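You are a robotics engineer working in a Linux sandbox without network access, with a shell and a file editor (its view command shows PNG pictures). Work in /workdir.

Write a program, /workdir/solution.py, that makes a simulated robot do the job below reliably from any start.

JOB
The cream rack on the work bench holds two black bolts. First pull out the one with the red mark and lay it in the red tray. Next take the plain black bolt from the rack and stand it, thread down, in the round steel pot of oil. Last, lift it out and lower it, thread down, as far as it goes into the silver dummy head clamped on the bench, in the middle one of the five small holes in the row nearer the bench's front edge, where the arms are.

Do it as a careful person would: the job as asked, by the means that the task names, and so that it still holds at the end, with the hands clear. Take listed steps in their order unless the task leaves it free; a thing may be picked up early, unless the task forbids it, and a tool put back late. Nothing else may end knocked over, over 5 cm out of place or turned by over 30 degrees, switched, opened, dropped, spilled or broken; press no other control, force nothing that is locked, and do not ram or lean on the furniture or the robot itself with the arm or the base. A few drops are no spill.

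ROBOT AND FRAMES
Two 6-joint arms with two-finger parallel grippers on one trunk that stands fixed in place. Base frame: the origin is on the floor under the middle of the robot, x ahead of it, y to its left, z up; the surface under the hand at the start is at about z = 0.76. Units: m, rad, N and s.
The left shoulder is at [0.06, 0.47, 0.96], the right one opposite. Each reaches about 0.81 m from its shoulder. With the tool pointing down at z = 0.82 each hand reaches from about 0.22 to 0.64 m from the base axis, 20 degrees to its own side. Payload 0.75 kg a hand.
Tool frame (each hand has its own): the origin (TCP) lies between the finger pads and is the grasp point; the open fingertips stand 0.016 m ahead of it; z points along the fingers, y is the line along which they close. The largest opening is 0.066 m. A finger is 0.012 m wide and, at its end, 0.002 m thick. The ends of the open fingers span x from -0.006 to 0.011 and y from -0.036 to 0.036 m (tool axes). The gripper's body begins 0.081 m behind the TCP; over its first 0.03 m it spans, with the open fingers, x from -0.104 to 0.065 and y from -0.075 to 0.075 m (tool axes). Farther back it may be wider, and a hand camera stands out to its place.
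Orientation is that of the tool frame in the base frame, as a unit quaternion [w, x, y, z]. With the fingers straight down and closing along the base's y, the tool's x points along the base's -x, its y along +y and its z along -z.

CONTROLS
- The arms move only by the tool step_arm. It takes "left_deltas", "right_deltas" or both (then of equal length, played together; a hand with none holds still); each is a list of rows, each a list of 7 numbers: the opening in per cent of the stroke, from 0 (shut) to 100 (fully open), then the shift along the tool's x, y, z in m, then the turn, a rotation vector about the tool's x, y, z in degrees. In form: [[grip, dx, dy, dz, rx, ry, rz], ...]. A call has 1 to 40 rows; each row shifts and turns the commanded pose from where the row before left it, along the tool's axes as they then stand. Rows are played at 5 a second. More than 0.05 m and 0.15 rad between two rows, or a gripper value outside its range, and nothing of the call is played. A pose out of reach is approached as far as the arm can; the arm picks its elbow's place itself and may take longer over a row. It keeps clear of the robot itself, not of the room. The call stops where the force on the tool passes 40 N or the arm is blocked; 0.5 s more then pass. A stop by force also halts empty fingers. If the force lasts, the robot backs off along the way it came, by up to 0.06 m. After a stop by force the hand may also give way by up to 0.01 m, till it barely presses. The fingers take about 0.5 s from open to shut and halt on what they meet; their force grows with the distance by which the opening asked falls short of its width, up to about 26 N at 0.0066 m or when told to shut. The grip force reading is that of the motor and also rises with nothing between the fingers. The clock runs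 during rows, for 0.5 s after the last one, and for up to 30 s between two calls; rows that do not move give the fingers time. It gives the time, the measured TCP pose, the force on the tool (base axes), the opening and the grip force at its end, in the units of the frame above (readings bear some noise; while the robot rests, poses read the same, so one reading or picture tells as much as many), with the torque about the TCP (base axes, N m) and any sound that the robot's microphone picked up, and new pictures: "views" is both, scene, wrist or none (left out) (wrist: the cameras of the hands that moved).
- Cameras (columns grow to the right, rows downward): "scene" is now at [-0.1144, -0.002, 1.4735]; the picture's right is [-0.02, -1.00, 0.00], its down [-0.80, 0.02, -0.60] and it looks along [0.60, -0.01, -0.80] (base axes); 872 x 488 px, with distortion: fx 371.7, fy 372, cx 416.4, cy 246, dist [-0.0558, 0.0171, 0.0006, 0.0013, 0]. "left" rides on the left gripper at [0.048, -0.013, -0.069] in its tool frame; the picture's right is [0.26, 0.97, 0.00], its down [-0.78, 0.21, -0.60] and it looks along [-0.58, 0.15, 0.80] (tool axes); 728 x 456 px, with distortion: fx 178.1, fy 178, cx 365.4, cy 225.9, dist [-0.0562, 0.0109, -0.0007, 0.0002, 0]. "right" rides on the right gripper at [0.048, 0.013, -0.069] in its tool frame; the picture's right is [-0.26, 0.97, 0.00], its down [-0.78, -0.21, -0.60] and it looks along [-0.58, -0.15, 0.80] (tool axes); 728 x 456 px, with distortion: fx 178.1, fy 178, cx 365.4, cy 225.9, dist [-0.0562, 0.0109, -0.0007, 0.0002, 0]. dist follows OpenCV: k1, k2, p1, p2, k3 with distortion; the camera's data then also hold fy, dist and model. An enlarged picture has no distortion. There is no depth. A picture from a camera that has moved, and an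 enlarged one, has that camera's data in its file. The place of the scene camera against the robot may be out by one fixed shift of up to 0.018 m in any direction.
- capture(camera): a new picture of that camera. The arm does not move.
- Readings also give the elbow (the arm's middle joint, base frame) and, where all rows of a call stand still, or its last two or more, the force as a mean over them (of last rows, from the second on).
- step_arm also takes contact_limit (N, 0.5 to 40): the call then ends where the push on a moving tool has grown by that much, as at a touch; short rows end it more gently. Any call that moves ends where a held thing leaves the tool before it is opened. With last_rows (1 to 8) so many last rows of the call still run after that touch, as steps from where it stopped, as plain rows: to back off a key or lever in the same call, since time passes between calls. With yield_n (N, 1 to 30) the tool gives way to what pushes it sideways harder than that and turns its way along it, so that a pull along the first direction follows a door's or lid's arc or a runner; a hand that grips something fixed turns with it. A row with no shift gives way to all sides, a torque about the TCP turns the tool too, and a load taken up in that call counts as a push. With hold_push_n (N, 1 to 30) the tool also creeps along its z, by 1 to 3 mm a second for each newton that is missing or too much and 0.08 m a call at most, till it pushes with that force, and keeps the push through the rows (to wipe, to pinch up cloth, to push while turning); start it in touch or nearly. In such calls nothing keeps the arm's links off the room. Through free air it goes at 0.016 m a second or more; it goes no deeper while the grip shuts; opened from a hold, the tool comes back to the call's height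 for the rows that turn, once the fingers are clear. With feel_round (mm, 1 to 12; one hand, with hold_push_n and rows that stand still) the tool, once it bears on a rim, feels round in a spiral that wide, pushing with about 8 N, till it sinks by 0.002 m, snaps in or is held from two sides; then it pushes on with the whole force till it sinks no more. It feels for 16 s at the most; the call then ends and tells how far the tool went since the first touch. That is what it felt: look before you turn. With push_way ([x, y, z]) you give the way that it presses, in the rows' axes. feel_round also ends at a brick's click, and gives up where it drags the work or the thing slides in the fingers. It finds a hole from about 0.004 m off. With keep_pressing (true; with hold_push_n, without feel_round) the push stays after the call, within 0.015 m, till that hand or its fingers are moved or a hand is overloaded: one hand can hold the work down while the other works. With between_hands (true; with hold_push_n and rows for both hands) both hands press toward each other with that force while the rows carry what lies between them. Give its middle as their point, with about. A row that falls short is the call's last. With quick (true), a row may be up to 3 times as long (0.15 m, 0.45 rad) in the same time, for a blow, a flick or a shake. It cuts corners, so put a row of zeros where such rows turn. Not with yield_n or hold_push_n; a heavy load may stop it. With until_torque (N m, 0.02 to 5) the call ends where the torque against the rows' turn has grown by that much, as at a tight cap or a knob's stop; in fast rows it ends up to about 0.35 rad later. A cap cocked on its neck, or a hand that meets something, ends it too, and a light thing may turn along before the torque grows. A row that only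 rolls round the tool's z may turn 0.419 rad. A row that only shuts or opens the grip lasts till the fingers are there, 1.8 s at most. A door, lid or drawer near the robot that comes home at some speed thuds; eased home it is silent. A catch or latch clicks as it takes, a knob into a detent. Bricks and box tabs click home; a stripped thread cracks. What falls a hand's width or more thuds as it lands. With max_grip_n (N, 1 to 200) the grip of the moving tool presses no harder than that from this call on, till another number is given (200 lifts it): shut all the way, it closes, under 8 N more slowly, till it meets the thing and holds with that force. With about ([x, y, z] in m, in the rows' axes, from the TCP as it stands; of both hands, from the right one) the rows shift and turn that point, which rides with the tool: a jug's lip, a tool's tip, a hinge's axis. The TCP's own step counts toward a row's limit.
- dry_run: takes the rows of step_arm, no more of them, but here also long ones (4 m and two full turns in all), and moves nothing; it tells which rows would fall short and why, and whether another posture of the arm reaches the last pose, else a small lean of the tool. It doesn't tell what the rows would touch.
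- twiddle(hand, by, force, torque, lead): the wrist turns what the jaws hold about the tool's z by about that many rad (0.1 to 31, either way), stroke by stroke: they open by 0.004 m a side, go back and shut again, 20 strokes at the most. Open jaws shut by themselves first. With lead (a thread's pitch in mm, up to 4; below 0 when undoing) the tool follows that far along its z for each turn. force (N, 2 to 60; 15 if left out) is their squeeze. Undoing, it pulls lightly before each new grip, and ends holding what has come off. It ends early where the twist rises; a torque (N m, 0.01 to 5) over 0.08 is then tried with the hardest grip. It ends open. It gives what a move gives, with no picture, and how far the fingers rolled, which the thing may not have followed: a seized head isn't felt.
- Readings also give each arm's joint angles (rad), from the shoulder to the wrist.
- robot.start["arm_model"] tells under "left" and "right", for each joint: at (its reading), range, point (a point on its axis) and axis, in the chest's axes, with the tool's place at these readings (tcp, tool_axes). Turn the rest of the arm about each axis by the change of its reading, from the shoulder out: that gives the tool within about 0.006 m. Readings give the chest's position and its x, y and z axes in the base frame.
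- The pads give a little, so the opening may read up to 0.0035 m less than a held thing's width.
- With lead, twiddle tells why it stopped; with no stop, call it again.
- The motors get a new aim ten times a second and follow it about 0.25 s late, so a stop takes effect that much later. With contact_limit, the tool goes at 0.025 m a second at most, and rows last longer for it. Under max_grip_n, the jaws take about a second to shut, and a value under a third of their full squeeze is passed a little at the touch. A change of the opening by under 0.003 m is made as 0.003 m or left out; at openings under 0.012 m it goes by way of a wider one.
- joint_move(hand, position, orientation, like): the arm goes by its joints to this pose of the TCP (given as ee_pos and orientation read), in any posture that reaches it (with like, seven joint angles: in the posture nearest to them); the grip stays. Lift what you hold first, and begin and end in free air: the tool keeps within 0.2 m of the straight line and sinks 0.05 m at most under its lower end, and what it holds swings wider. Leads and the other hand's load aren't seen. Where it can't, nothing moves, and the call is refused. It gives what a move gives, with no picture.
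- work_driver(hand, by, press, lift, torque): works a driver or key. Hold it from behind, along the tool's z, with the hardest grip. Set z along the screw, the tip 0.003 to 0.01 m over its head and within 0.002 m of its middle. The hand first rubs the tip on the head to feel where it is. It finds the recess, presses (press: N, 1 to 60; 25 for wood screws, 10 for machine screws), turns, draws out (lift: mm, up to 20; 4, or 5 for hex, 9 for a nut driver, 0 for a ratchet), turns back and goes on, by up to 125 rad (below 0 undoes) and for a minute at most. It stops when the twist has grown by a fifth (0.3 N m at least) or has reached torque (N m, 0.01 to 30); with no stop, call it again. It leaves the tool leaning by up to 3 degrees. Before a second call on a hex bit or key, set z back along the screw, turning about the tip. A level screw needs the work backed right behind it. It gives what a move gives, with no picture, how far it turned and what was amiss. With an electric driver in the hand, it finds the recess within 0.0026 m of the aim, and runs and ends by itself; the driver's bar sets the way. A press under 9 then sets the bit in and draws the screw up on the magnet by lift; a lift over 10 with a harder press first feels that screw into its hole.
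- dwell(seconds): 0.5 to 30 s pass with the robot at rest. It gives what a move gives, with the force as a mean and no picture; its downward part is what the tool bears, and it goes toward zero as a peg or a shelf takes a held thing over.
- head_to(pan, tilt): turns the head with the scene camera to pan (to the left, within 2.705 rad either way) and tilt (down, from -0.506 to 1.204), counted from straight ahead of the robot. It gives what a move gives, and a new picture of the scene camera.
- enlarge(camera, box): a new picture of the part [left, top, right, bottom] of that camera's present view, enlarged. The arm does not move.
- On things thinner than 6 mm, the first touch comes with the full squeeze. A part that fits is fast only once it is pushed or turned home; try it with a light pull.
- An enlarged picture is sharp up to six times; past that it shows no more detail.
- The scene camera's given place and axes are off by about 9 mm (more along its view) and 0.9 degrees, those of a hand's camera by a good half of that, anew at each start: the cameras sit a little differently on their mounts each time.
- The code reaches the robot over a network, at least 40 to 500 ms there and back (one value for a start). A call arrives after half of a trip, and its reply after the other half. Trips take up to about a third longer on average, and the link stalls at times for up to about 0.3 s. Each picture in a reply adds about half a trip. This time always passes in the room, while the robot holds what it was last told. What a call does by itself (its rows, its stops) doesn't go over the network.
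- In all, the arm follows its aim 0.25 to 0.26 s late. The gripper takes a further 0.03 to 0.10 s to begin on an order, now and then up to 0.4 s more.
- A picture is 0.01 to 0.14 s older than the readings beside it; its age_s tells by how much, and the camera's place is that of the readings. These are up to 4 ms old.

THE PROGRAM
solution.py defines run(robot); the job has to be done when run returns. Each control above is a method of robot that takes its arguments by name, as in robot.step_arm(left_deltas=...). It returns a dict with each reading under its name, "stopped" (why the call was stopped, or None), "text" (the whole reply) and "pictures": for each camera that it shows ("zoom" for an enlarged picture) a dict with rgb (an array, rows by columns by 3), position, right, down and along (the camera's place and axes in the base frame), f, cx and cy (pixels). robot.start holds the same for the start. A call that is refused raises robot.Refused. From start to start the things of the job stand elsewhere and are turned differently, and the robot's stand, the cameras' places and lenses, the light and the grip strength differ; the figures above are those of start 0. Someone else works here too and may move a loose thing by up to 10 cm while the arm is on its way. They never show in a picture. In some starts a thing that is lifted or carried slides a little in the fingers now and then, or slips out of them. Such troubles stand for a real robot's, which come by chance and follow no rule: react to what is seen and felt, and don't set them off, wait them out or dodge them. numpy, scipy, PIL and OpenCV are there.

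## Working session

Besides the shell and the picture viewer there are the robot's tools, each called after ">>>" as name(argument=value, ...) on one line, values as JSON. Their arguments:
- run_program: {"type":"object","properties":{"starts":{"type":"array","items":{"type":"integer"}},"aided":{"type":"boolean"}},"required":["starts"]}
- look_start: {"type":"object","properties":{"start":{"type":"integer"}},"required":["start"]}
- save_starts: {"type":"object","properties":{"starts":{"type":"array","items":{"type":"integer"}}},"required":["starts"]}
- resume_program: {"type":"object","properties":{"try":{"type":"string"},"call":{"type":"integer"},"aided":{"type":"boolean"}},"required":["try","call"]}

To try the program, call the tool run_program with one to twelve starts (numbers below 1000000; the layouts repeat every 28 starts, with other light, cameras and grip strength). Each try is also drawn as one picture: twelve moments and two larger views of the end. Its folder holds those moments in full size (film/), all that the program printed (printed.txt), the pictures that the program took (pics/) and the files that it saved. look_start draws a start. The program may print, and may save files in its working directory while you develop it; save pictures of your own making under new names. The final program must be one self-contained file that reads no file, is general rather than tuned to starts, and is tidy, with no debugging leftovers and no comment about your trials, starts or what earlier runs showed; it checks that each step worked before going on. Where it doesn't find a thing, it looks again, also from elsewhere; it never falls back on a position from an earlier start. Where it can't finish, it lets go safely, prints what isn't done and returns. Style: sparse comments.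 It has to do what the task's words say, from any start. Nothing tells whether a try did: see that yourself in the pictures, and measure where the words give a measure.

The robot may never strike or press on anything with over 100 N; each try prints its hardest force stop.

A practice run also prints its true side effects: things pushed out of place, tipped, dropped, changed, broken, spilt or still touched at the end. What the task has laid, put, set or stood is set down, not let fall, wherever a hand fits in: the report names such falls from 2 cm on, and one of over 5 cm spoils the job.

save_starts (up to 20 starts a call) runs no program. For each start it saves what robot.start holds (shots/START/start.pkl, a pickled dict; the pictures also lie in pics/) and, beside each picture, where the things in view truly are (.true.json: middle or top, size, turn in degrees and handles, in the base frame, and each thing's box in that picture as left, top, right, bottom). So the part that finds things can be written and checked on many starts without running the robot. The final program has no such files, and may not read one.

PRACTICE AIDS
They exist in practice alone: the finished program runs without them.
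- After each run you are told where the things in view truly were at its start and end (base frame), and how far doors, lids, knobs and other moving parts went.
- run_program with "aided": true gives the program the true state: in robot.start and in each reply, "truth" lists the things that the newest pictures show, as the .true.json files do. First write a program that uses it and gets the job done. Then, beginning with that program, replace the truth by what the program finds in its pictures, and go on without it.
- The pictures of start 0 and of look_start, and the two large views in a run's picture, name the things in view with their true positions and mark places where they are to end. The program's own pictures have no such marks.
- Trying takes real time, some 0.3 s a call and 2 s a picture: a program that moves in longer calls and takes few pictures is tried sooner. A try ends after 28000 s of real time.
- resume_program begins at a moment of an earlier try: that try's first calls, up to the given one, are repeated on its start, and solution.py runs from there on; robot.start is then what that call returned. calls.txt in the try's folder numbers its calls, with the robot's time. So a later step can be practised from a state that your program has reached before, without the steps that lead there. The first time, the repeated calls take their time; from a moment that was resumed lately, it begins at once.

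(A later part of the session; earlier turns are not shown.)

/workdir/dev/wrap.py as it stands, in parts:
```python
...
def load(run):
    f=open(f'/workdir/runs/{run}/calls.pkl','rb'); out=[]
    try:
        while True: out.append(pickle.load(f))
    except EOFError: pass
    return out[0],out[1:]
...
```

```bash
cd /workdir; cat src/e_plan.py; cat dev/wrap.py dev/mk.sh dev/mont.py; cat solution.py
```

```text
# ---------------------------------------------------------------- planning

class Bolt:
    """A bolt's frame has its origin at the tip and its z towards the head."""

    def __init__(self, name, pose):
        self.name, self.rest = name, pose
        self.holder = self.in_hand = None

    @property
    def pose(self):
        return self.holder.tool @ self.in_hand if self.holder else self.rest

    def boxes(self):
        return [box(self.pose, (-r, -r, low), (r, r, BOLT_LENGTH)) for r, low in ((0.007, 0), (0.009, SHANK_LENGTH - 0.01))]


BOLT_POINTS = lattice((-0.005, -0.005, 0), (0.005, 0.005, BOLT_LENGTH), 0.024)
Stance = namedtuple('Stance', 'cost in_hand tool q')


def along(p, axis):
    """A frame at p with its z along the axis."""
    z = unit(axis)
    x = unit(np.cross([0, 1, 0] if abs(z[2]) > 0.7 else UP, z))
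    return frame(p, np.column_stack([x, np.cross(z, x), z]))


def grip_of(height, slant, roll=0.0, ahead=0.002):
    """The bolt's frame in that of a tool which holds it so high over its tip, slanting towards the tip."""
    return inverse(pointing(height * UP, 0, slant, roll) @ frame(-ahead * UP))


def backed(T, distance=0.05):
    return T @ frame(-distance * UP)


def strain(q):
    """How awkward a posture is."""
    return (max(0, 1 - abs(q[4]) / (28 * DEG)) * 2 + max(0, 1 - q[2] / (55 * DEG)) * 3
            + (q[3] / 2) ** 2 + (q[5] / 3) ** 2 + (q[4] / 2.5) ** 2
            + 4 * np.clip(0.2 - np.minimum(q - LOWEST, HIGHEST - q), 0, None).sum())


def best_stance(hand, grips, poses, lift, boxes, opening, taste=lambda T: 0.0):
    """The best way to have the fingers on a bolt at one of the poses, with room to back off and to lift.

    Grips and poses come as pairs of a cost and a frame. Gives None where there is no way.
    """
    found = []
    for (grip_cost, in_hand), (pose_cost, pose) in itertools.product(grips, poses):
        tool_in_bolt = inverse(in_hand)
        for azimuth in np.arange(0, 360, 10) * DEG:
            T = pose @ frame(R=turn(azimuth * UP)) @ tool_in_bolt
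            for q in postures(hand, T) if T[2, 2] < 0.1 else []:
                found.append((grip_cost + pose_cost + taste(T), strain(q), in_hand, T, q))
    best = None
    for cost, awkward, in_hand, T, q in sorted(found, key=lambda f: f[0] + f[1]):
        if best and cost + awkward > best.cost:
            break
        way = [q] + [posture_near(hand, end, q) for end in (backed(T), shifted(T, lift / 2), shifted(T, lift))]
        if any(w is None or w[4] * np.sign(q[4]) < 11 * DEG or np.abs(w - q).max() > 0.8 for w in way):
            continue
        room = 0.02
        for w in way:
            if room > 0:
                room = min(room, clearance(arm_points(hand, links(hand, w), opening), boxes))
        cost += max(map(strain, way)) + 3 * (1 - room / 0.02) ** 2
        if room > 0 and (best is None or cost < best.cost):
            best = Stance(cost, in_hand, T, q)
    return best


def parking(hand):
    p = np.array([0.29, 0.42 * np.sign(SHOULDER[hand][1]), 1.1])
    return posture_near(hand, pointing(p, bearing(hand, p), 80 * DEG), np.zeros(6))


def route(arm, goal, boxes):
    """Postures by way of which the arm, with what it holds, swings clear of the boxes to the goal."""
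    hand, start = arm.hand, arm.q

    def survey(q):
        frames = arm.cell.cal.links(hand, q)
        points = arm_points(hand, frames, max(arm.width, arm.opening))
        if arm.held:
            points = np.vstack([points, apply(frames[2] @ arm.held.in_hand, BOLT_POINTS)])
        return frames[2][:3, 3], clearance(points, boxes)

    ends = [survey(start), survey(goal)]

    def clear(q):
        p, room = survey(q)
        return room > min(0.025, *(0.7 * min(r, 2 * r) - 0.001 + 0.25 * np.linalg.norm(p - e) for e, r in ends))

    def length(a, b):
        return np.linalg.norm((a - b) * [0.7, 0.7, 0.5, 0.2, 0.25, 0.15])

    stops = [start, goal, parking(hand)]
    for q, rise, back in itertools.product((start, goal), (0.05, 0.12, 0.2), (0, 0.08)):
        stops.append(posture_near(hand, backed(shifted(forward(hand, q), rise * UP), back), q))
    random = np.random.default_rng(0)
    stops += [np.clip(q + random.normal(0, 0.4, 6), LOWEST, HIGHEST) for q in (start, goal) * 10]
    stops = stops[:2] + [q for q in stops[2:] if q is not None and clear(q)]

    @functools.cache
    def free(i, j):
        parts = np.linspace(0, 1, int(length(stops[i], stops[j]) / 0.02) + 3)[1:-1]
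        return all(clear(stops[i] + k * (stops[j] - stops[i])) for k in random.permutation(parts))

    chains = [(0, *middle, 1) for n in range(4) for middle in itertools.permutations(range(2, len(stops)), n)
              if n < 3 or middle[1] == 2]
    for chain in sorted(chains, key=lambda c: sum(length(stops[i], stops[j]) + 0.03 for i, j in zip(c, c[1:]))):
        if all(free(i, j) for i, j in zip(chain, chain[1:])):
            return [stops[i] for i in chain[1:]]
    raise Trouble(f'the {hand} arm has no free way')


import sys, pickle, time, numpy as np
class Proxy:
    def __init__(s, robot):
        s._r=robot; s.start=robot.start; s.Refused=robot.Refused; s.n=0
        s.f=open('calls.pkl','wb'); pickle.dump(robot.start,s.f); s.last=robot.start
    def __getattr__(s,name):
        def call(**k):
            try: r=getattr(s._r,name)(**k)
            except s.Refused as e:
                pickle.dump((name,k,('refused',str(e))),s.f); s.f.flush(); log('REFUSED',name,e); raise
            s.n+=1; pickle.dump((name,k,r),s.f); s.f.flush(); s.last=r
            if r.get('stopped'): log('STOP #%d'%s.n,name,r['stopped'])
            return r
        return call
_log=None
def log(*a):
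    global _log
    if _log is None: _log=open('log.txt','w',buffering=1)
    print(*a,file=_log)
np.set_printoptions(suppress=True,linewidth=200,precision=4)
def load(run):
    f=open(f'/workdir/runs/{run}/calls.pkl','rb'); out=[]
    try:
        while True: out.append(pickle.load(f))
    except EOFError: pass
    return out[0],out[1:]
class Replay:
    class Refused(Exception): pass
    def __init__(s,run):
        s.start,s.calls=load(run); s.n=0
    def __getattr__(s,name):
        def call(**k):
            n,kk,r=s.calls[s.n]
            assert n==name,(s.n,n,name)
            if isinstance(r,tuple): s.calls.pop(s.n); raise s.Refused(r[1])
            s.n+=1; s.last=r
            return r
        return call

class Resume:
    """Replays the first n calls of a run, then goes on live."""
    def __init__(s,robot,run,n):
        s.rep=Replay(run); s.start=s.rep.start; s.Refused=s.rep.Refused=robot.Refused; s.robot=robot; s.upto=n
    def __getattr__(s,name):
        return getattr(s.rep if s.rep.n<s.upto else s.robot,name)
def deg(x): return (np.asarray(x)*180/np.pi).round(1)
def mm(x): return (np.asarray(x)*1000).round(1)
#!/bin/bash
cd /workdir; cat src/[a-z]_*.py > dev/core.py
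import sys
sys.path.insert(0,'/workdir/dev')
from PIL import Image, ImageDraw
import wrap, numpy as np
def grid(ims,cols=2,out='/workdir/tmp/m.png',size=(728,456),labels=None):
    w,h=size; m=Image.new('RGB',(cols*w,-(-len(ims)//cols)*h))
    for i,im in enumerate(ims):
        im=Image.fromarray(im)
        if im.size[0]<800 and im.size[1]==456: im=im.rotate(180)
        im=im.resize(size,Image.LANCZOS)
        if labels: ImageDraw.Draw(im).text((4,4),str(labels[i]),fill=(255,255,0))
        m.paste(im,((i%cols)*w,(i//cols)*h))
    m.save(out)
def pic(calls,n): return list(calls[int(n)-1][2]['pictures'].values())[0]
if __name__=='__main__':
    s,calls=wrap.load(sys.argv[1]); calls=[c for c in calls if isinstance(c[2],dict)]
    ns=sys.argv[2:]
    grid([np.asarray(pic(calls,n)['rgb']) for n in ns],labels=ns,cols=2 if len(ns)<7 else 3,size=(728,456) if len(ns)<7 else (560,350))
import sys; sys.path.insert(0,'/workdir/dev')
import wrap, e6
def run(robot): e6.main(wrap.Proxy(wrap.Resume(robot,'015_start0',91)))
```

```bash
cd /workdir; cat dev/e3.py dev/e6.py
```

```text
from core import *
from wrap import *
OPEN=0.028
def state(c,a,tag,T=None):
    log('#%d'%c.robot.n,tag,a.hand,'tcp',mm(a.tool[:3,3]),'q',deg(a.q).round(),'F',a.force,'w',a.width,c.reply[a.hand+'_gripper_force'], ('miss',mm(a.tool[:3,3]-T[:3,3]),deg(rotvec(a.tool[:3,:3]@T[:3,:3].T))) if T is not None else '')
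def shoot(c,b,cams):
    P=apply(b.pose,[(0,0,0),(0,0,BOLT_LENGTH)])
    for cam in cams:
        v=c.look(cam,P,0.025); r=c.robot.last
        t=[x for x in r.get('truth',[]) if 'bolt' in x['name'] and 'rack' not in x['name']]
        log('   #%d pic'%c.robot.n,cam,'model centre',mm(P.mean(0)),'tilt',deg(np.arccos(b.pose[2,2])),[(x['name'][:4],x['centre'],x['tilt']) for x in t])
        c.shots.append((c.robot.n,cam,b.name,b.pose,b.holder and b.holder.hand,v.pose,c.cal.x.copy(),{h:a.q.copy() for h,a in c.arms.items()},{h:a.width for h,a in c.arms.items()}))
        pickle.dump(c.shots,open('shots.pkl','wb'))
def close(c,a,b):
    a.grip(0); state(c,a,'shut')
    b.in_hand=inverse(a.tool)@b.pose; b.holder=a; a.held=b
def release(c,a,b,w=OPEN):
    b.rest=b.pose; b.holder=None; a.held=None; a.grip(w); state(c,a,'open')
def take(c,a,b,grips,lift=0.075*UP):
    st=best_stance(a.hand,grips,[(0,b.pose)],lift,c.obstacles(a.hand,b),OPEN); log('stance',st.cost,deg(st.q))
    a.grip(OPEN); c.go(a,backed(st.tool),st.q); a.settle(backed(st.tool),0.002); state(c,a,'before',backed(st.tool))
    shoot(c,b,[a.hand,'scene'])
    a.glide(st.tool); state(c,a,'at',st.tool); a.settle(st.tool,0.0015); state(c,a,'settled',st.tool)
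    shoot(c,b,[a.hand])
    close(c,a,b)
    T=shifted(a.tool,lift); a.glide(T,step=0.008); state(c,a,'lifted',T)
    shoot(c,b,[a.hand,'scene'])
def setup(robot):
    c=Cell(robot); c.shots=[]
    for h in HANDS: c.arms[h].swing(c.arms[h].q); c.park(c.arms[h])
    c.survey()
    rack=c.cal.place('rack')
    c.bolts={'red':Bolt('red',rack@frame((-0.05,-0.022,RACK_FLOOR-RACK_TOP))),'plain':Bolt('plain',rack@frame((-0.1,0.022,RACK_FLOOR-RACK_TOP)))}
    for h in HANDS: c.calibrate(c.arms[h]); c.park(c.arms[h])
    rack=c.cal.place('rack'); log(c.cal.x[:8])
    c.bolts={'red':Bolt('red',rack@frame((-0.05,-0.022,RACK_FLOOR-RACK_TOP))),'plain':Bolt('plain',rack@frame((-0.1,0.022,RACK_FLOOR-RACK_TOP)))}
    W=rack@inverse(frame((0.6,-0.29,RACK_TOP)))
    c.tray=W@frame((0.302,0.04,TRAY_RIM),turn(-42*DEG*UP)); c.pot=apply(W,(0.335,-0.163,POT_RIM))
    return c
def tray_poses(c):
    return [(abs(y)/40,c.tray@frame((0,0,TRAY_FLOOR-TRAY_RIM+0.007),turn((y+s)*DEG*UP))@frame((-0.075,0,0),turn([0,84*DEG,0]))) for y in (-20,-10,0,10,20) for s in (0,180)]
def main(robot):
    c=setup(robot); a=c.arms['right']; b=c.bolts['red']
    take(c,a,b,[(0,grip_of(0.107,35*DEG))])
    poses=tray_poses(c)
    st=best_stance('right',[(0,b.in_hand)],poses,0.05*UP,c.obstacles('right',b),0.016); log('stance',st and (st.cost,deg(st.q)))
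    T=shifted(st.tool,0.05*UP); c.go(a,T,st.q); a.settle(T,0.002); state(c,a,'over tray',T); shoot(c,b,['right','scene'])
    a.glide(st.tool,step=0.008); state(c,a,'in tray',st.tool); release(c,a,b,0.018); shoot(c,b,['right'])
    a.glide(backed(a.tool))
    b=c.bolts['plain']
    take(c,a,b,[(0,grip_of(0.08,30*DEG))])
    goal=frame((*c.pot[:2],POT_FLOOR))
    st=best_stance('right',[(0,b.in_hand)],[(0,goal)],0.075*UP,c.obstacles('right',b),OPEN); log('stance',st and (st.cost,deg(st.q)))
    T=shifted(st.tool,0.075*UP); c.go(a,T,st.q); a.settle(T,0.002); state(c,a,'over pot',T); shoot(c,b,['right','scene'])
    T=shifted(st.tool,0.008*UP); a.glide(T,step=0.008); a.settle(T,0.001,point=b.in_hand[:3,3]); state(c,a,'in pot',T)
    for z in (0.004,0.002,0,-0.002,-0.004,-0.006):
        T=shifted(st.tool,z*UP); q=c.cal.joints_for('right',T,a.q); a.play([q+a.lag(q,np.sign(q-c.cal.joints_for('right',shifted(T,0.01*UP),q)))]); state(c,a,'down',T)
    shoot(c,b,['right','scene'])
    release(c,a,b,0.016); c.call('dwell',seconds=2); shoot(c,b,['right','scene'])
    a.grip(OPEN); c.call('dwell',seconds=2); shoot(c,b,['right','scene'])
    return c
from e3 import *
import e3, core
def main(robot):
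    e3.POT_FLOOR=0.765
    c=e3.main(robot); log('-----'); R,L=c.arms['right'],c.arms['left']; b=c.bolts['plain']
    b.rest=frame((*b.rest[:2,3],0.764))
    T=shifted(R.tool,(0.764+0.064-R.tool[2,3])*UP); R.glide(T); state(c,R,'lower',T); close(c,R,b)
    T=shifted(R.tool,0.075*UP); R.glide(T,step=0.008); state(c,R,'lifted',T)
    H=frame((0.38,0.0,0.88)); best=None
    for az in (60,70,80,90):
        g=best_stance('right',[(0,b.in_hand)],[(0,H)],0*UP,c.obstacles(None,b),OPEN,lambda T:20*abs(np.arctan2(T[1,2],T[0,2])-az*DEG))
        t=best_stance('left',[(0,grip_of(0.112,30*DEG,0,0.004))],[(0,H)],0*UP,c.obstacles(None,b)+arm_boxes('right',links('right',g.q),0.009),OPEN)
        log(az,g.cost,deg(g.q),t and (t.cost,deg(t.q),deg(np.arctan2(t.tool[1,2],t.tool[0,2]))))
        if t and (best is None or g.cost+t.cost<best[0]): best=(g.cost+t.cost,g,t)
    _,g,t=best
    c.go(R,g.tool,g.q); R.settle(g.tool,0.002); state(c,R,'offer',g.tool); shoot(c,b,['right','scene'])
    T=b.pose@along((0,0,0),UP); t=best_stance('left',[(0,t.in_hand)],[(0,b.pose)],0*UP,c.obstacles('left',b),OPEN)
    L.grip(OPEN); c.go(L,backed(t.tool),t.q); L.settle(backed(t.tool),0.002); state(c,L,'before',backed(t.tool)); shoot(c,b,['left','scene'])
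    L.glide(t.tool); state(c,L,'at',t.tool); L.settle(t.tool,0.0015); state(c,L,'settled',t.tool); shoot(c,b,['left'])
    close(c,L,b); state(c,R,'giver'); R.held=None; R.grip(OPEN); state(c,L,'alone'); R.glide(backed(R.tool,0.06)); shoot(c,b,['right','left','scene'])
    c.park(R)
    hole=c.cal.place('head')@frame((-0.0477,0,0))
    st=best_stance('left',[(0,b.in_hand)],[(0,hole@frame(-0.09*UP))],0.1*UP,c.obstacles('left',b),0.02); log('stance',st.cost,deg(st.q),deg(np.arctan2(st.tool[1,2],st.tool[0,2])))
    T=shifted(st.tool,0.12*UP); c.go(L,T,st.q); T=shifted(st.tool,0.095*UP); L.glide(T,step=0.006); L.settle(T,0.0015,point=b.in_hand[:3,3]); state(c,L,'hover',T)
    log('tip',mm(apply(inverse(hole),b.pose[:3,3]))); shoot(c,b,['left','scene'])
    v=c.look('scene',hole[:3,3],0.02)
    for z in (0.09,0.085,0.08,0.07,0.06,0.04,0.02,0.01,0,-0.004):
        T=shifted(st.tool,z*UP); L.glide(T,step=0.005,free=False); state(c,L,'down',T); log('tip',mm(apply(inverse(hole),b.pose[:3,3])))
        if L.tool[2,3]-T[2,3]>0.006: break
    shoot(c,b,['left','scene'])
    release(c,L,b); c.call('dwell',seconds=1); shoot(c,b,['left','scene'])
```

View /workdir/start0/pics/000_scene.png

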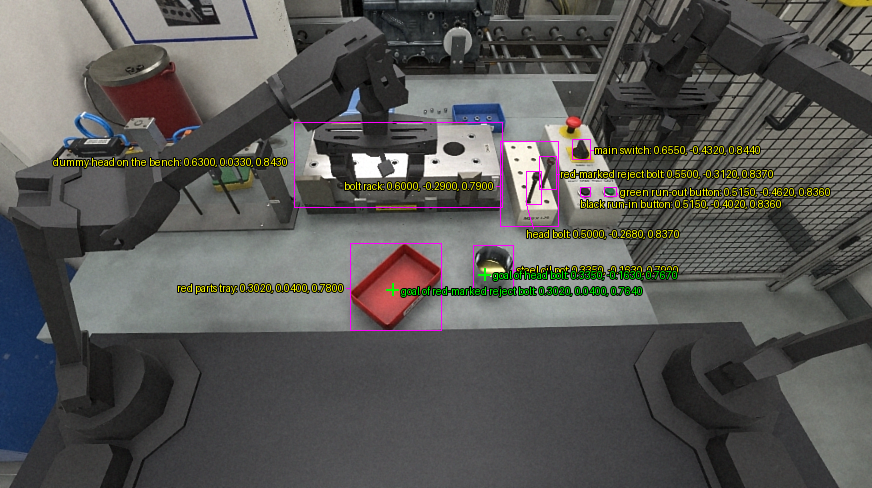

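```bash
cd /workdir; cat runs/017_start0/log.txt | cut -c1-260 | tail -75; ls runs/017_start0 shots/0 shots/0/pics; cat shots/0/pics/*scene*.true.json | head -c 3000
```

```text
   #49 pic right model centre [ 548.1 -311.6  909.5] tilt 0.1 [('red-', [0.551, -0.31, 0.91], 0), ('head', [0.5, -0.268, 0.837], 0)]
   #50 pic scene model centre [ 548.1 -311.6  909.5] tilt 0.1 [('red-', [0.551, -0.31, 0.91], 0), ('head', [0.5, -0.268, 0.837], 0)]
stance (np.float64(2.6883863113918043), array([51.5, 52.4, 64.7, 32.1, 64.5, 79. ]))
#52 over tray right tcp [324.6  17.4 834.2] q [53. 47. 64. 28. 68. 85.] F [-15.  -20.    1.2] w 0.0087 26.2 ('miss', array([-1.2, -0.9,  0.8]), array([-0.5, -0.3,  0.2]))
   #53 pic right model centre [297.2  42.  828.8] tilt 83.4 [('red-', [0.298, 0.043, 0.829], 83), ('head', [0.5, -0.268, 0.837], 0)]
   #54 pic scene model centre [297.2  42.  828.8] tilt 83.4 [('red-', [0.298, 0.043, 0.829], 83), ('head', [0.5, -0.268, 0.837], 0)]
#55 in tray right tcp [325.9  17.2 782.2] q [52. 52. 65. 30. 63. 81.] F [-5.9 -7.2  4.8] w 0.0087 25.6 ('miss', array([ 0.1, -1. , -1.2]), array([-0.3, -0.2,  0.1]))
#56 open right tcp [325.7  17.2 782.7] q [52. 52. 65. 30. 63. 81.] F [3.6 4.9 1. ] w 0.0187 0.1 
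   #57 pic right model centre [298.5  41.9 776.9] tilt 83.6 [('red-', [0.3, 0.043, 0.771], 88), ('head', [0.5, -0.268, 0.837], 0)]
stance 1.0395934016563406 [ 16.4  23.6 128.1 -36.5 -35.2  19. ]
#61 before right tcp [ 463.1 -296.4  871.5] q [ 14.  14. 137. -44. -37.  24.] F [-10.1  -3.3   6.1] w 0.0277 0.1 ('miss', array([-0.5,  1.2, -0.5]), array([0.3, 0.4, 0. ]))
   #62 pic right model centre [ 498.2 -268.9  837. ] tilt 0.0 [('red-', [0.3, 0.043, 0.771], 88), ('head', [0.5, -0.268, 0.837], 0)]
   #63 pic scene model centre [ 498.2 -268.9  837. ] tilt 0.0 [('red-', [0.3, 0.043, 0.771], 88), ('head', [0.5, -0.268, 0.837], 0)]
#64 at right tcp [ 495.3 -268.2  846.8] q [ 18.  23. 129. -38. -36.  21.] F [-11.6  -5.1   5.8] w 0.0277 0.1 ('miss', array([-1.6,  1.7, -0.2]), array([0.2, 0.4, 0.1]))
#65 settled right tcp [ 496.4 -269.1  846.9] q [ 18.  23. 129. -38. -36.  20.] F [-8.5 -2.3  6.6] w 0.0277 0.1 ('miss', array([-0.5,  0.9, -0.1]), array([-0.3, -0.1,  0.2]))
   #66 pic right model centre [ 498.2 -268.9  837. ] tilt 0.0 [('red-', [0.3, 0.043, 0.771], 88), ('head', [0.5, -0.268, 0.837], 0)]
#67 shut right tcp [ 497.5 -269.4  846.9] q [ 17.  23. 128. -38. -36.  20.] F [-8.1 -1.   5.4] w 0.0088 26.3 
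#68 lifted right tcp [ 498.4 -271.   918.7] q [ 17.  11. 127. -56. -26.  41.] F [ -0.4  -2.3 -11.4] w 0.0088 26.4 ('miss', array([ 0.9, -1.6, -3.2]), array([-0.2,  0.5, -0.5]))
   #69 pic right model centre [ 499.  -270.5  908.8] tilt 0.5 [('red-', [0.3, 0.043, 0.771], 88), ('head', [0.501, -0.269, 0.909], 1)]
   #70 pic scene model centre [ 499.  -270.5  908.8] tilt 0.5 [('red-', [0.3, 0.043, 0.771], 88), ('head', [0.502, -0.269, 0.909], 1)]
stance (np.float64(0.947997216568504), array([ 39.9,  17.1, 143.7, -26.3, -42.3,   9.2]))
#71 over pot right tcp [ 334.2 -163.5  920.8] q [ 41.   0. 142. -42. -28.  29.] F [12.1  7.5 -6.6] w 0.0088 25.8 ('miss', array([ 0.9,  0.3, -0.2]), array([ 0.2,  0.1, -0.3]))
   #72 pic right model centre [ 334.6 -162.8  910.8] tilt 0.2 [('red-', [0.3, 0.043, 0.771], 88), ('head', [0.337, -0.162, 0.911], 0)]
   #73 pic scene model centre [ 334.6 -162.8  910.8] tilt 0.2 [('red-', [0.3, 0.043, 0.771], 88), ('head', [0.337, -0.162, 0.911], 0)]
#75 in pot right tcp [ 332.6 -163.9  853.9] q [ 41.  15. 144. -29. -42.  12.] F [  1.9   3.5 -12. ] w 0.0088 25.8 ('miss', array([-0.7, -0.1,  0. ]), array([-0.1, -0.1,  0.4]))
#76 down right tcp [ 333.7 -163.2  850.6] q [ 41.  16. 144. -28. -43.  11.] F [-4.7 -5.7  7.8] w 0.0088 25.9 ('miss', array([0.5, 0.6, 0.7]), array([ 0.1, -0.4, -0.1]))
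#77 down right tcp [ 333.6 -163.1  848.9] q [ 41.  16. 144. -27. -43.  11.] F [-5.2 -5.7  6.9] w 0.0088 26.3 ('miss', array([0.3, 0.7, 0.9]), array([ 0.1, -0.3, -0.2]))
#78 down right tcp [ 333.9 -163.   847.9] q [ 41.  16. 144. -27. -43.  11.] F [-5.3 -6.   7.3] w 0.0088 26.0 ('miss', array([0.6, 0.8, 1.9]), array([ 0.1, -0.3, -0.2]))
#79 down right tcp [ 333.9 -162.9  844.9] q [ 41.  17. 144. -27. -44.  10.] F [-5.4 -5.6  6.9] w 0.0088 25.7 ('miss', array([0.6, 0.9, 0.9]), array([ 0.1, -0.3, -0.2]))
#80 down right tcp [ 334.1 -162.5  844.7] q [ 41.  17. 144. -27. -44.  10.] F [-5.2 -3.   7.8] w 0.0088 26.2 ('miss', array([0.8, 1.3, 2.7]), array([ 0.2, -0.5, -0.1]))
#81 down right tcp [ 334.5 -161.8  844.5] q [ 41.  18. 144. -27. -45.  10.] F [-6.1 -5.2 10.7] w 0.0088 26.3 ('miss', array([1.3, 2. , 4.6]), array([ 0.5, -0.7, -0.1]))
   #82 pic right model centre [ 335.1 -161.   834.6] tilt 0.8 [('red-', [0.3, 0.043, 0.771], 88), ('head', [0.337, -0.16, 0.835], 1)]
   #83 pic scene model centre [ 335.1 -161.   834.6] tilt 0.8 [('red-', [0.3, 0.043, 0.771], 88), ('head', [0.337, -0.16, 0.835], 1)]
#84 open right tcp [ 334.  -162.   842.3] q [ 41.  18. 144. -27. -45.  10.] F [-4.8 -3.3  4.8] w 0.0158 0.1 
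   #86 pic right model centre [ 335.1 -161.   834.6] tilt 0.8 [('red-', [0.3, 0.043, 0.771], 88), ('head', [0.337, -0.161, 0.835], 0)]
   #87 pic scene model centre [ 335.1 -161.   834.6] tilt 0.8 [('red-', [0.3, 0.043, 0.771], 88), ('head', [0.337, -0.161, 0.835], 0)]
   #90 pic right model centre [ 335.1 -161.   834.6] tilt 0.8 [('red-', [0.3, 0.043, 0.771], 88), ('head', [0.337, -0.161, 0.835], 0)]
   #91 pic scene model centre [ 335.1 -161.   834.6] tilt 0.8 [('red-', [0.3, 0.043, 0.771], 88), ('head', [0.337, -0.161, 0.835], 0)]
-----
#92 lower right tcp [ 334.5 -161.2  829.6] q [ 41.  21. 144. -26. -48.   8.] F [-7.7 -6.2  8.3] w 0.0279 0.1 ('miss', array([-0.1,  0.3,  1.6]), array([ 0.1, -0.3,  0.1]))
#93 shut right tcp [ 334.7 -160.9  829.9] q [ 41.  21. 143. -26. -48.   8.] F [-7.4 -4.5  8.5] w 0.0088 25.8 
#94 lifted right tcp [ 334.6 -160.2  906. ] q [ 41.   4. 143. -38. -33.  23.] F [ -0.5   0.1 -13.2] w 0.0088 26.2 ('miss', array([-0.1,  0.7,  1.1]), array([0.3, 0.3, 0. ]))
60 4.761131279470181 [ 49.6  20.1 106.3 -73.1 -18.7  61.2] (np.float64(3.202711707511848), array([-38.6,  30.2,  78.3, -64.8,  65.1,  97.8]), np.float64(-110.0))
70 1.270472775481521 [ 49.6  20.1 106.3 -73.1 -18.7  61.2] (np.float64(3.202711707511848), array([-38.6,  30.2,  78.3, -64.8,  65.1,  97.8]), np.float64(-110.0))
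80 0.916472681880639 [ 45.8  22.3 102.7 -88.4 -29.6  69.1] (np.float64(3.1525533468334754), array([-40.2,  25. ,  87. , -68.2,  53.7,  96.6]), np.float64(-100.0))
90 1.044745509990309 [  42.6   25.4   97.4   82.    40.6 -108.2] (np.float64(3.1171118372058273), array([-42.5,  20.7,  94.1, -71.9,  42.2,  94.8]), np.float64(-90.0))
#95 offer right tcp [379.5  -1.  944.8] q [ 47.  22. 103. -90. -31.  72.] F [-10.  -12.7   0.6] w 0.0088 26.6 ('miss', array([ 0.5, -0.1, -1.1]), array([-0. ,  0.2, -0.1]))
   #96 pic right model centre [380.5  -0.1 949.9] tilt 0.2 [('red-', [0.3, 0.043, 0.771], 88), ('head', [0.381, 0.001, 0.95], 0)]
   #97 pic scene model centre [380.5  -0.1 949.9] tilt 0.2 [('red-', [0.3, 0.043, 0.771], 88), ('head', [0.381, 0.001, 0.95], 0)]
#100 before left tcp [ 387.8   46.9 1017.3] q [-34.  20.  90. -68.  60.  96.] F [ 2.7 -1.   5. ] w 0.0281 0.0 ('miss', array([-1.1,  0.9, -0.6]), array([0.1, 0.2, 0. ]))
   #101 pic left model centre [381.2   1.6 950.6] tilt 0.1 [('red-', [0.3, 0.043, 0.771], 88), ('head', [0.382, 0.002, 0.951], 0)]
   #102 pic scene model centre [381.2   1.6 950.6] tilt 0.1 [('red-', [0.3, 0.043, 0.771], 88), ('head', [0.382, 0.002, 0.951], 0)]
#103 at left tcp [380.2   2.8 993.2] q [-39.  25.  87. -70.  54.  96.] F [-11.3  11.5   0.1] w 0.0281 0.0 ('miss', array([-1. , -0.6,  0.3]), array([ 0. , -0.2,  0. ]))
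#103 settled left tcp [380.2   2.8 993.2] q [-39.  25.  87. -70.  54.  96.] F [-11.3  11.5   0.1] w 0.0281 0.0 ('miss', array([-1. , -0.6,  0.3]), array([ 0. , -0.2,  0. ]))
   #104 pic left model centre [381.3   1.6 950.5] tilt 0.1 [('red-', [0.3, 0.043, 0.771], 88), ('head', [0.382, 0.002, 0.951], 0)]
#105 shut left tcp [380.6   2.3 993.4] q [-39.  25.  86. -70.  54.  96.] F [-7.   8.2  0.9] w 0.0088 26.1 
#105 giver right tcp [380.4   0.6 945.4] q [ 47.  22. 102. -91. -31.  72.] F [-3.4 -4.6  2.7] w 0.0088 26.2 
#106 alone left tcp [380.2   1.7 992.4] q [-39.  26.  86. -70.  54.  96.] F [-6.7  6.   0.2] w 0.0088 25.8 
   #108 pic right model centre [381.2   0.8 949.3] tilt 0.1 [('red-', [0.3, 0.043, 0.771], 88), ('head', [0.382, 0.002, 0.95], 1)]
   #109 pic left model centre [381.2   0.8 949.3] tilt 0.1 [('red-', [0.3, 0.043, 0.771], 88), ('head', [0.382, 0.001, 0.95], 1)]
   #110 pic scene model centre [381.2   0.8 949.3] tilt 0.1 [('red-', [0.3, 0.043, 0.771], 88), ('head', [0.382, 0.001, 0.95], 1)]
stance 1.7899600513200276 [-50.8  50.9  59.8  67.9  46.6 -90.9] 0.0
#119 hover left tcp [582.3  42.9 992.7] q [-50.  45.  52.  56.  53. -76.] F [-7.   8.8  0.4] w 0.0088 26.1 ('miss', array([ 1.2,  0.1, -0.2]), array([-0.2, -0.1,  0.3]))
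tip [ 1.4 -0.2  4.8]
   #120 pic left model centre [583.1  43.8 949.8] tilt 0.2 [('red-', [0.3, 0.043, 0.771], 88), ('head', [0.585, 0.044, 0.95], 2)]
   #121 pic scene model centre [583.1  43.8 949.8] tilt 0.2 [('red-', [0.3, 0.043, 0.771], 88), ('head', [0.585, 0.044, 0.949], 2)]
#123 down left tcp [582.6  43.2 992.7] q [-50.  45.  52.  56.  53. -76.] F [ 16.6 -20.2  -0.4] w 0.0088 26.0 ('miss', array([1.5, 0.4, 4.8]), array([-0.4, -0.3,  0.6]))
tip [ 2.1 -0.5  4.8]
#124 down left tcp [583.   42.  990.1] q [-50.  45.  52.  57.  52. -77.] F [-1.5  4.4  0.2] w 0.0088 26.0 ('miss', array([ 1.9, -0.8,  7.1]), array([-0.8, -0.6,  0.2]))
tip [ 3.1 -2.3  2.1]
   #125 pic left model centre [584.1  42.4 947.2] tilt 1.0 [('red-', [0.3, 0.043, 0.771], 88), ('head', [0.586, 0.043, 0.947], 2)]
   #126 pic scene model centre [584.1  42.4 947.2] tilt 1.0 [('red-', [0.3, 0.043, 0.771], 88), ('head', [0.586, 0.043, 0.947], 2)]
#127 open left tcp [583.1  42.  990.2] q [-50.  45.  52.  57.  52. -77.] F [-2.4  3.6  0.1] w 0.0279 0.1 
   #129 pic left model centre [584.1  42.4 947.2] tilt 1.0 [('red-', [0.3, 0.043, 0.771], 88), ('head', [0.588, 0.049, 0.944], 6)]
   #130 pic scene model centre [584.1  42.4 947.2] tilt 1.0 [('red-', [0.3, 0.043, 0.771], 88), ('head', [0.588, 0.049, 0.944], 6)]
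runs/017_start0:
calls.pkl
calls.txt
film
film.png
log.txt
pics
printed.txt
shots.pkl
solution.py

shots/0:
pics
start.pkl

shots/0/pics:
000_left.json
000_left.png
000_left.true.json
000_right.json
000_right.png
000_right.true.json
000_scene.json
000_scene.png
000_scene.true.json
{"time_s": 0.0, "things": [{"name": "red-marked reject bolt", "centre": [0.55, -0.312, 0.837], "size": [0.019, 0.019, 0.142], "yaw": 48.0, "tilt": 0, "foot_top_z": [0.766, 0.908], "box": [539, 156, 556, 189]}, {"name": "reject tray", "top": [0.302, 0.04, 0.764], "size": [0.164, 0.104], "yaw": -42.0}, {"name": "head bolt", "centre": [0.5, -0.268, 0.837], "size": [0.019, 0.019, 0.142], "yaw": -90.0, "tilt": 0, "foot_top_z": [0.766, 0.908], "box": [526, 171, 541, 204]}, {"name": "steel oil pot", "centre": [0.335, -0.163, 0.79], "size": [0.08, 0.078, 0.06], "yaw": -160.0, "tilt": 0, "foot_top_z": [0.76, 0.82], "box": [473, 245, 513, 290]}, {"name": "black run-in button", "centre": [0.515, -0.402, 0.836], "handles": [[0.515, -0.402, 0.841]], "moves": "slides", "axis": [0.0, 0.0, -1.0], "now": -0.0, "shut_open": [0.0, 0.004], "box": [580, 187, 590, 196]}, {"name": "green run-out button", "centre": [0.515, -0.462, 0.836], "handles": [[0.515, -0.462, 0.841]], "moves": "slides", "axis": [0.0, 0.0, -1.0], "now": -0.0, "shut_open": [0.0, 0.004], "box": [604, 187, 616, 196]}, {"name": "red parts tray", "centre": [0.302, 0.04, 0.78], "size": [0.17, 0.11, 0.04], "yaw": -42.0, "tilt": 0, "foot_top_z": [0.76, 0.8], "box": [350, 243, 441, 330]}, {"name": "bolt rack", "centre": [0.6, -0.29, 0.79], "size": [0.088, 0.25, 0.06], "yaw": -90.0, "tilt": 0, "foot_top_z": [0.76, 0.82], "box": [500, 141, 558, 226]}, {"name": "main switch", "centre": [0.655, -0.432, 0.844], "handles": [[0.655, -0.432, 0.851]], "moves": "turns",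 "axis": [0.0, 0.0, -1.0], "pivot": [0.655, -0.432, 0.833], "now": 90.0, "shut_open": [0.0, 90.0], "box": [572, 139, 590, 159]}, {"name": "dummy head on the bench", "centre": [0.63, 0.033, 0.843], "size": [0.468, 0.236, 0.088], "yaw": -90.0, "tilt": 0, "foot_top_z": [0.799, 0.887], "box": [294, 122, 502, 207]}, {"name": "probe tool zero button", "centre": [0.518, 0.403, 1.016], "handles": [[0.518, 0.403, 1.021]], "moves": "slides", "axis": [0.0, 0.0, -1.0], "now": -0.0, "shut_open": [0.0, 0.004]}]}
```

```bash
cd /workdir; python dev/mont.py 017_start0 43 44 49 50 62 63 69 70 72 73 86 87
```

```text
(no output)
```

View /workdir/tmp/m.png

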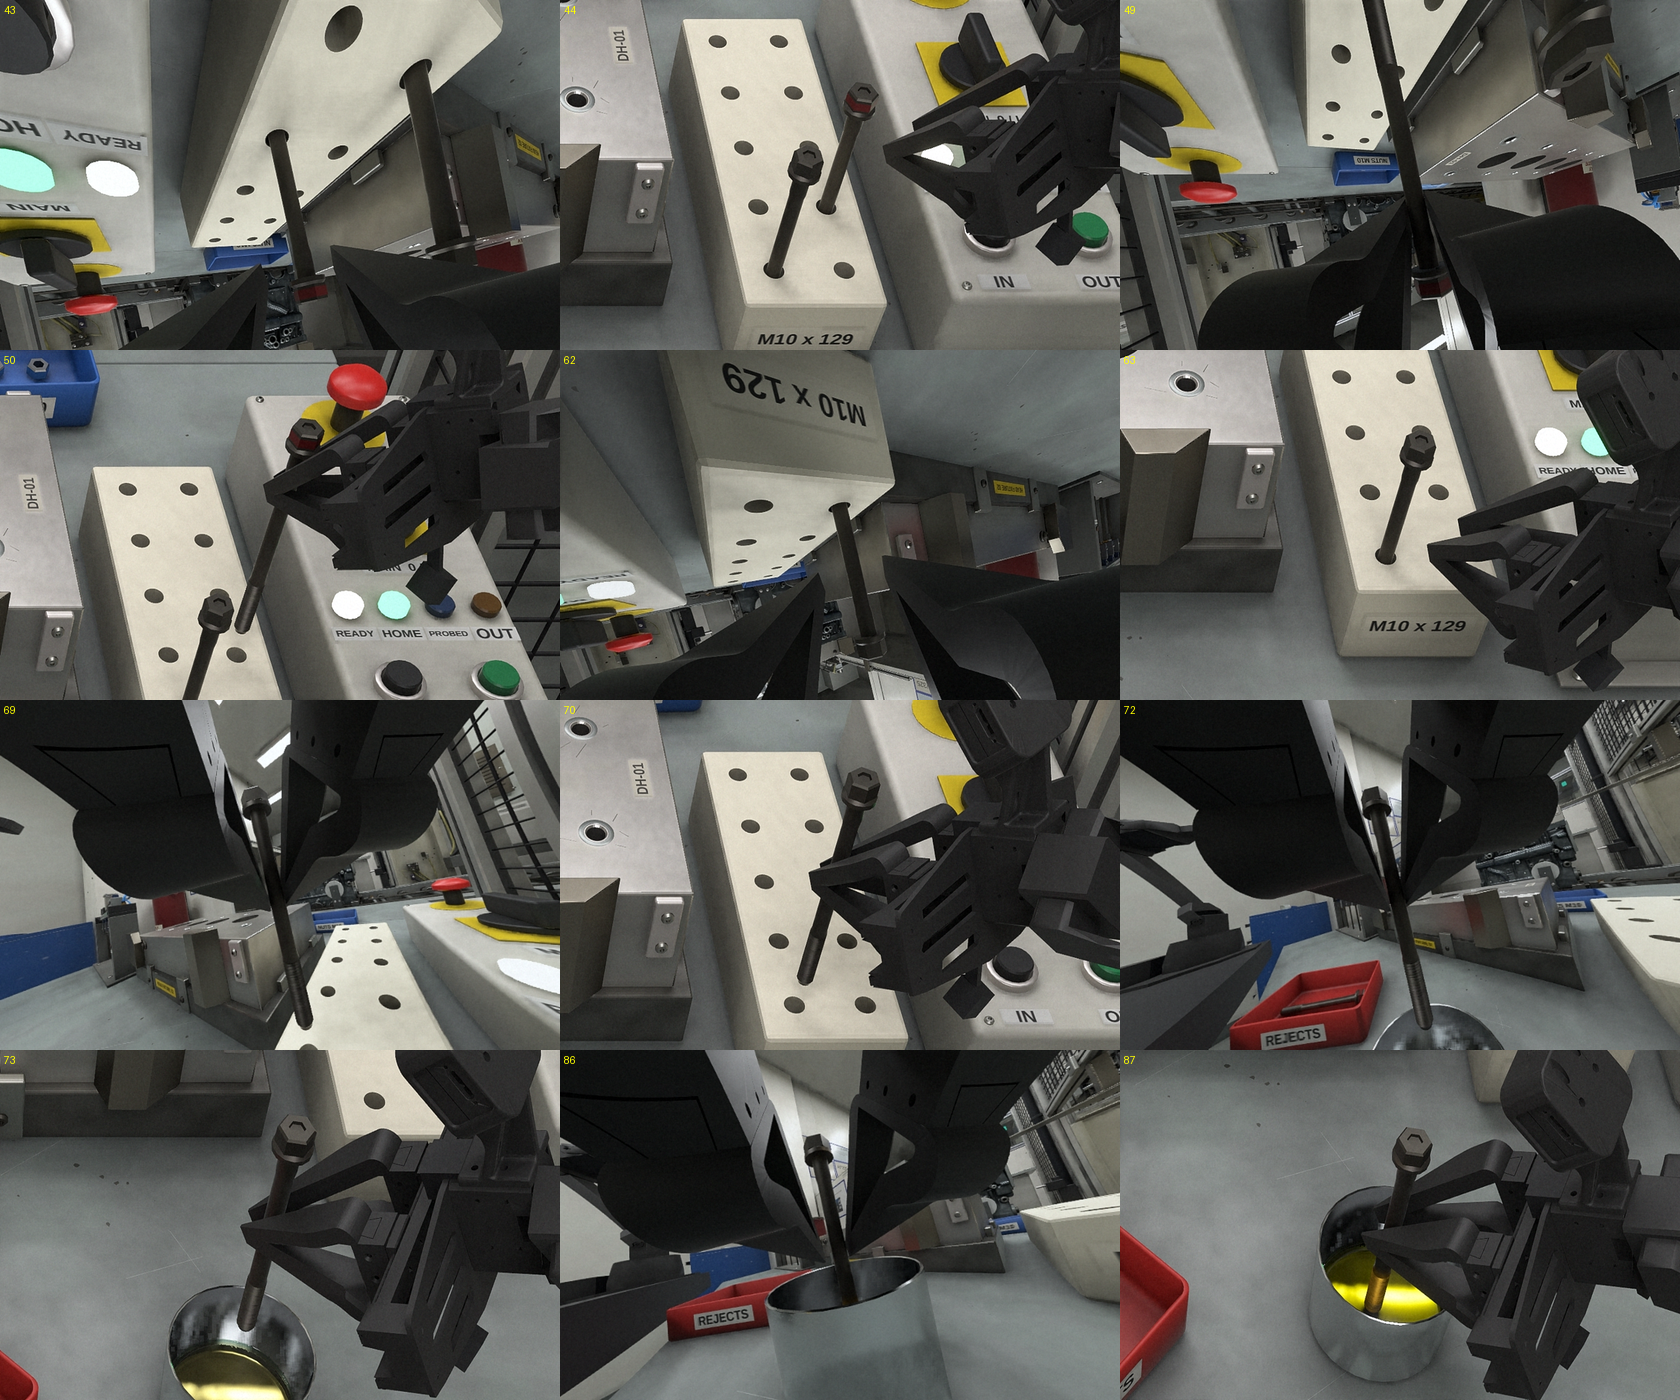

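```bash
cd /workdir; python dev/mont.py 017_start0 53 54 96 97 101 102 108 109 110 120 121 130
```

```text
(no output)
```

View /workdir/tmp/m.png

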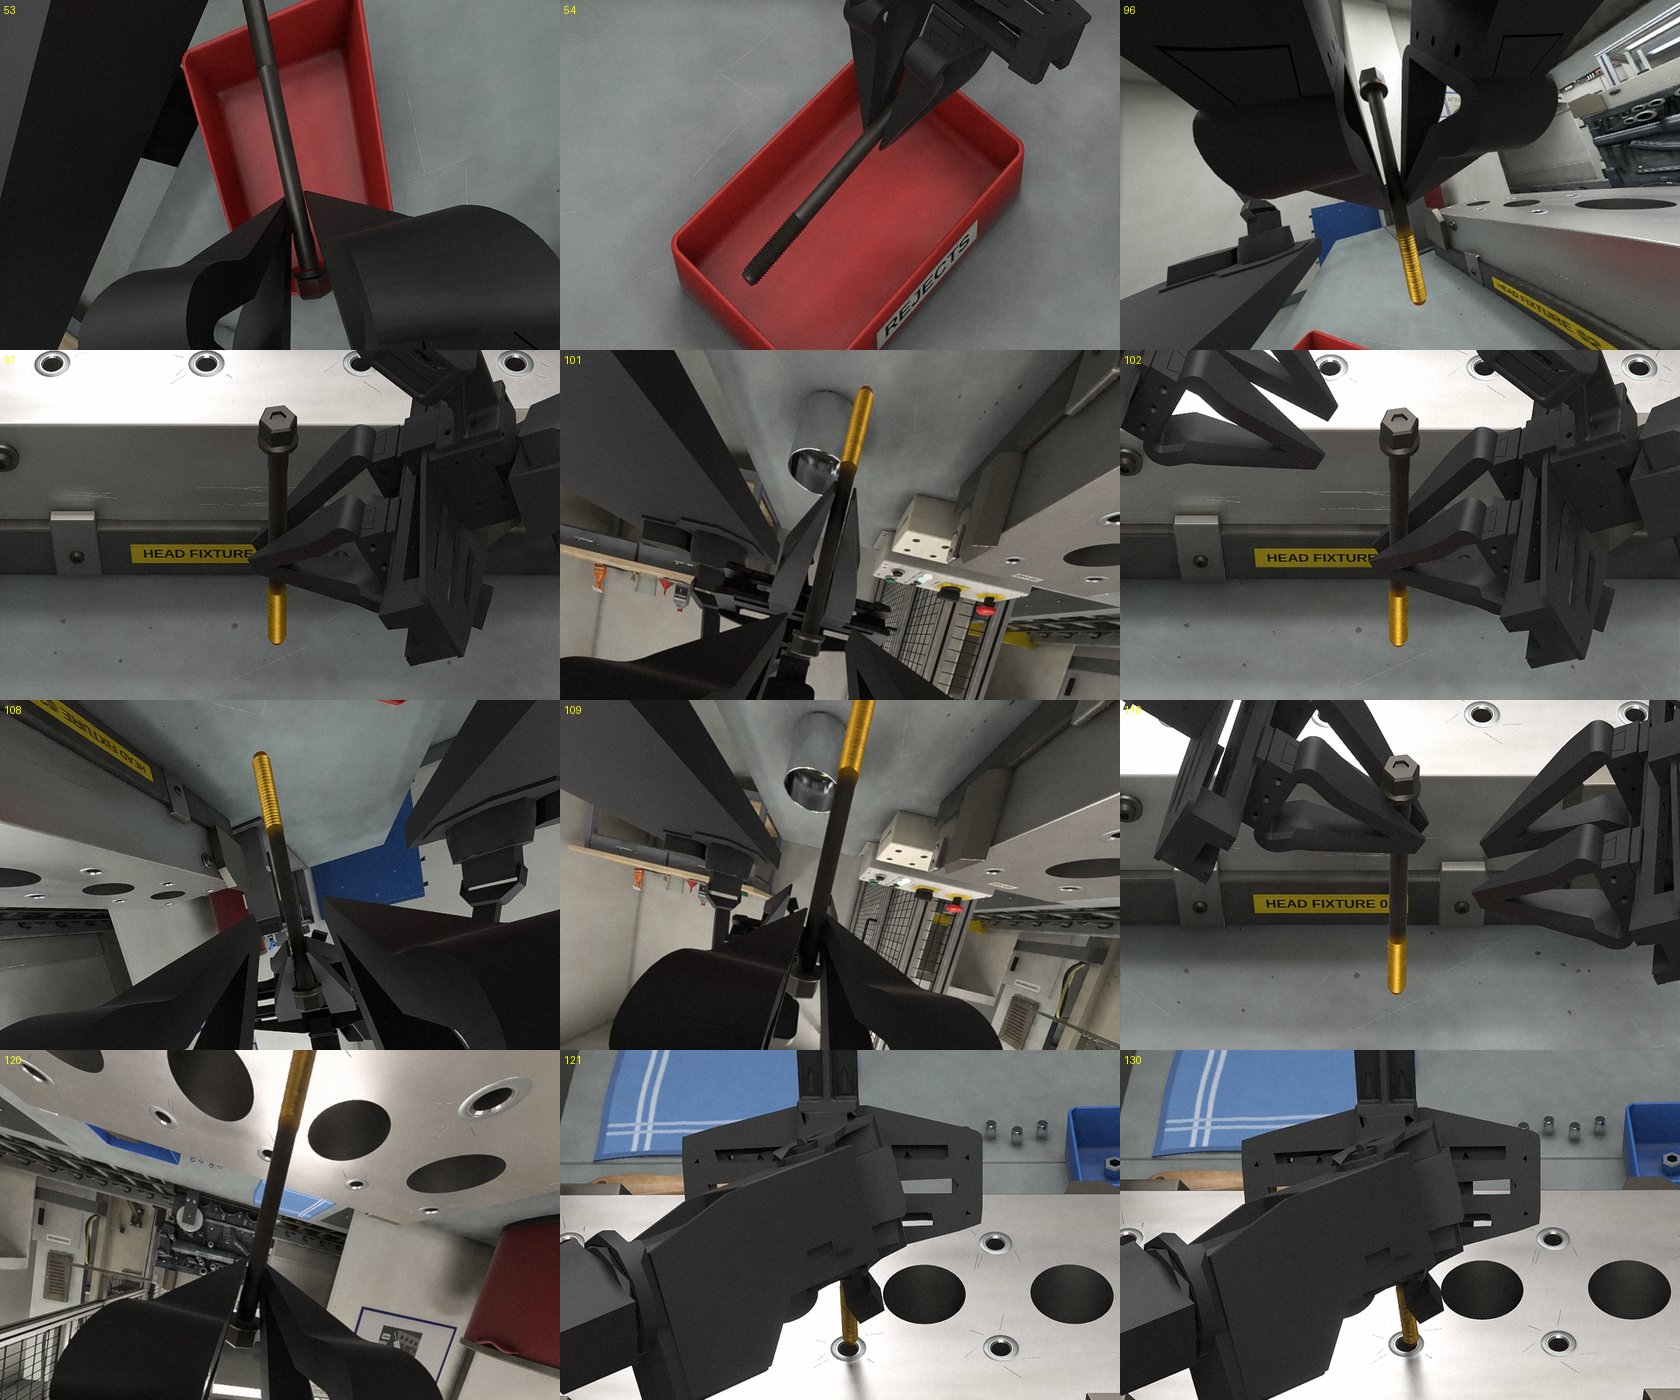

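```bash
cd /workdir; cat > tmp/pots.py <<'E'
import json,numpy as np
from PIL import Image
m=Image.new('RGB',(7*240,4*240))
for k in range(28):
    t=json.load(open(f'shots/{k}/pics/000_scene.true.json'))['things']
    p=[x for x in t if x['name']=='steel oil pot']
    if not p: print(k,'none'); continue
    b=p[0]['box']; c=((b[0]+b[2])//2,(b[1]+b[3])//2)
    im=Image.open(f'shots/{k}/pics/000_scene.png').crop((c[0]-40,c[1]-40,c[0]+40,c[1]+40)).resize((240,240),Image.LANCZOS)
    m.paste(im,(k%7*240,k//7*240))
m.save('tmp/m.png')
E
python tmp/pots.py
```

```text
(no output)
```

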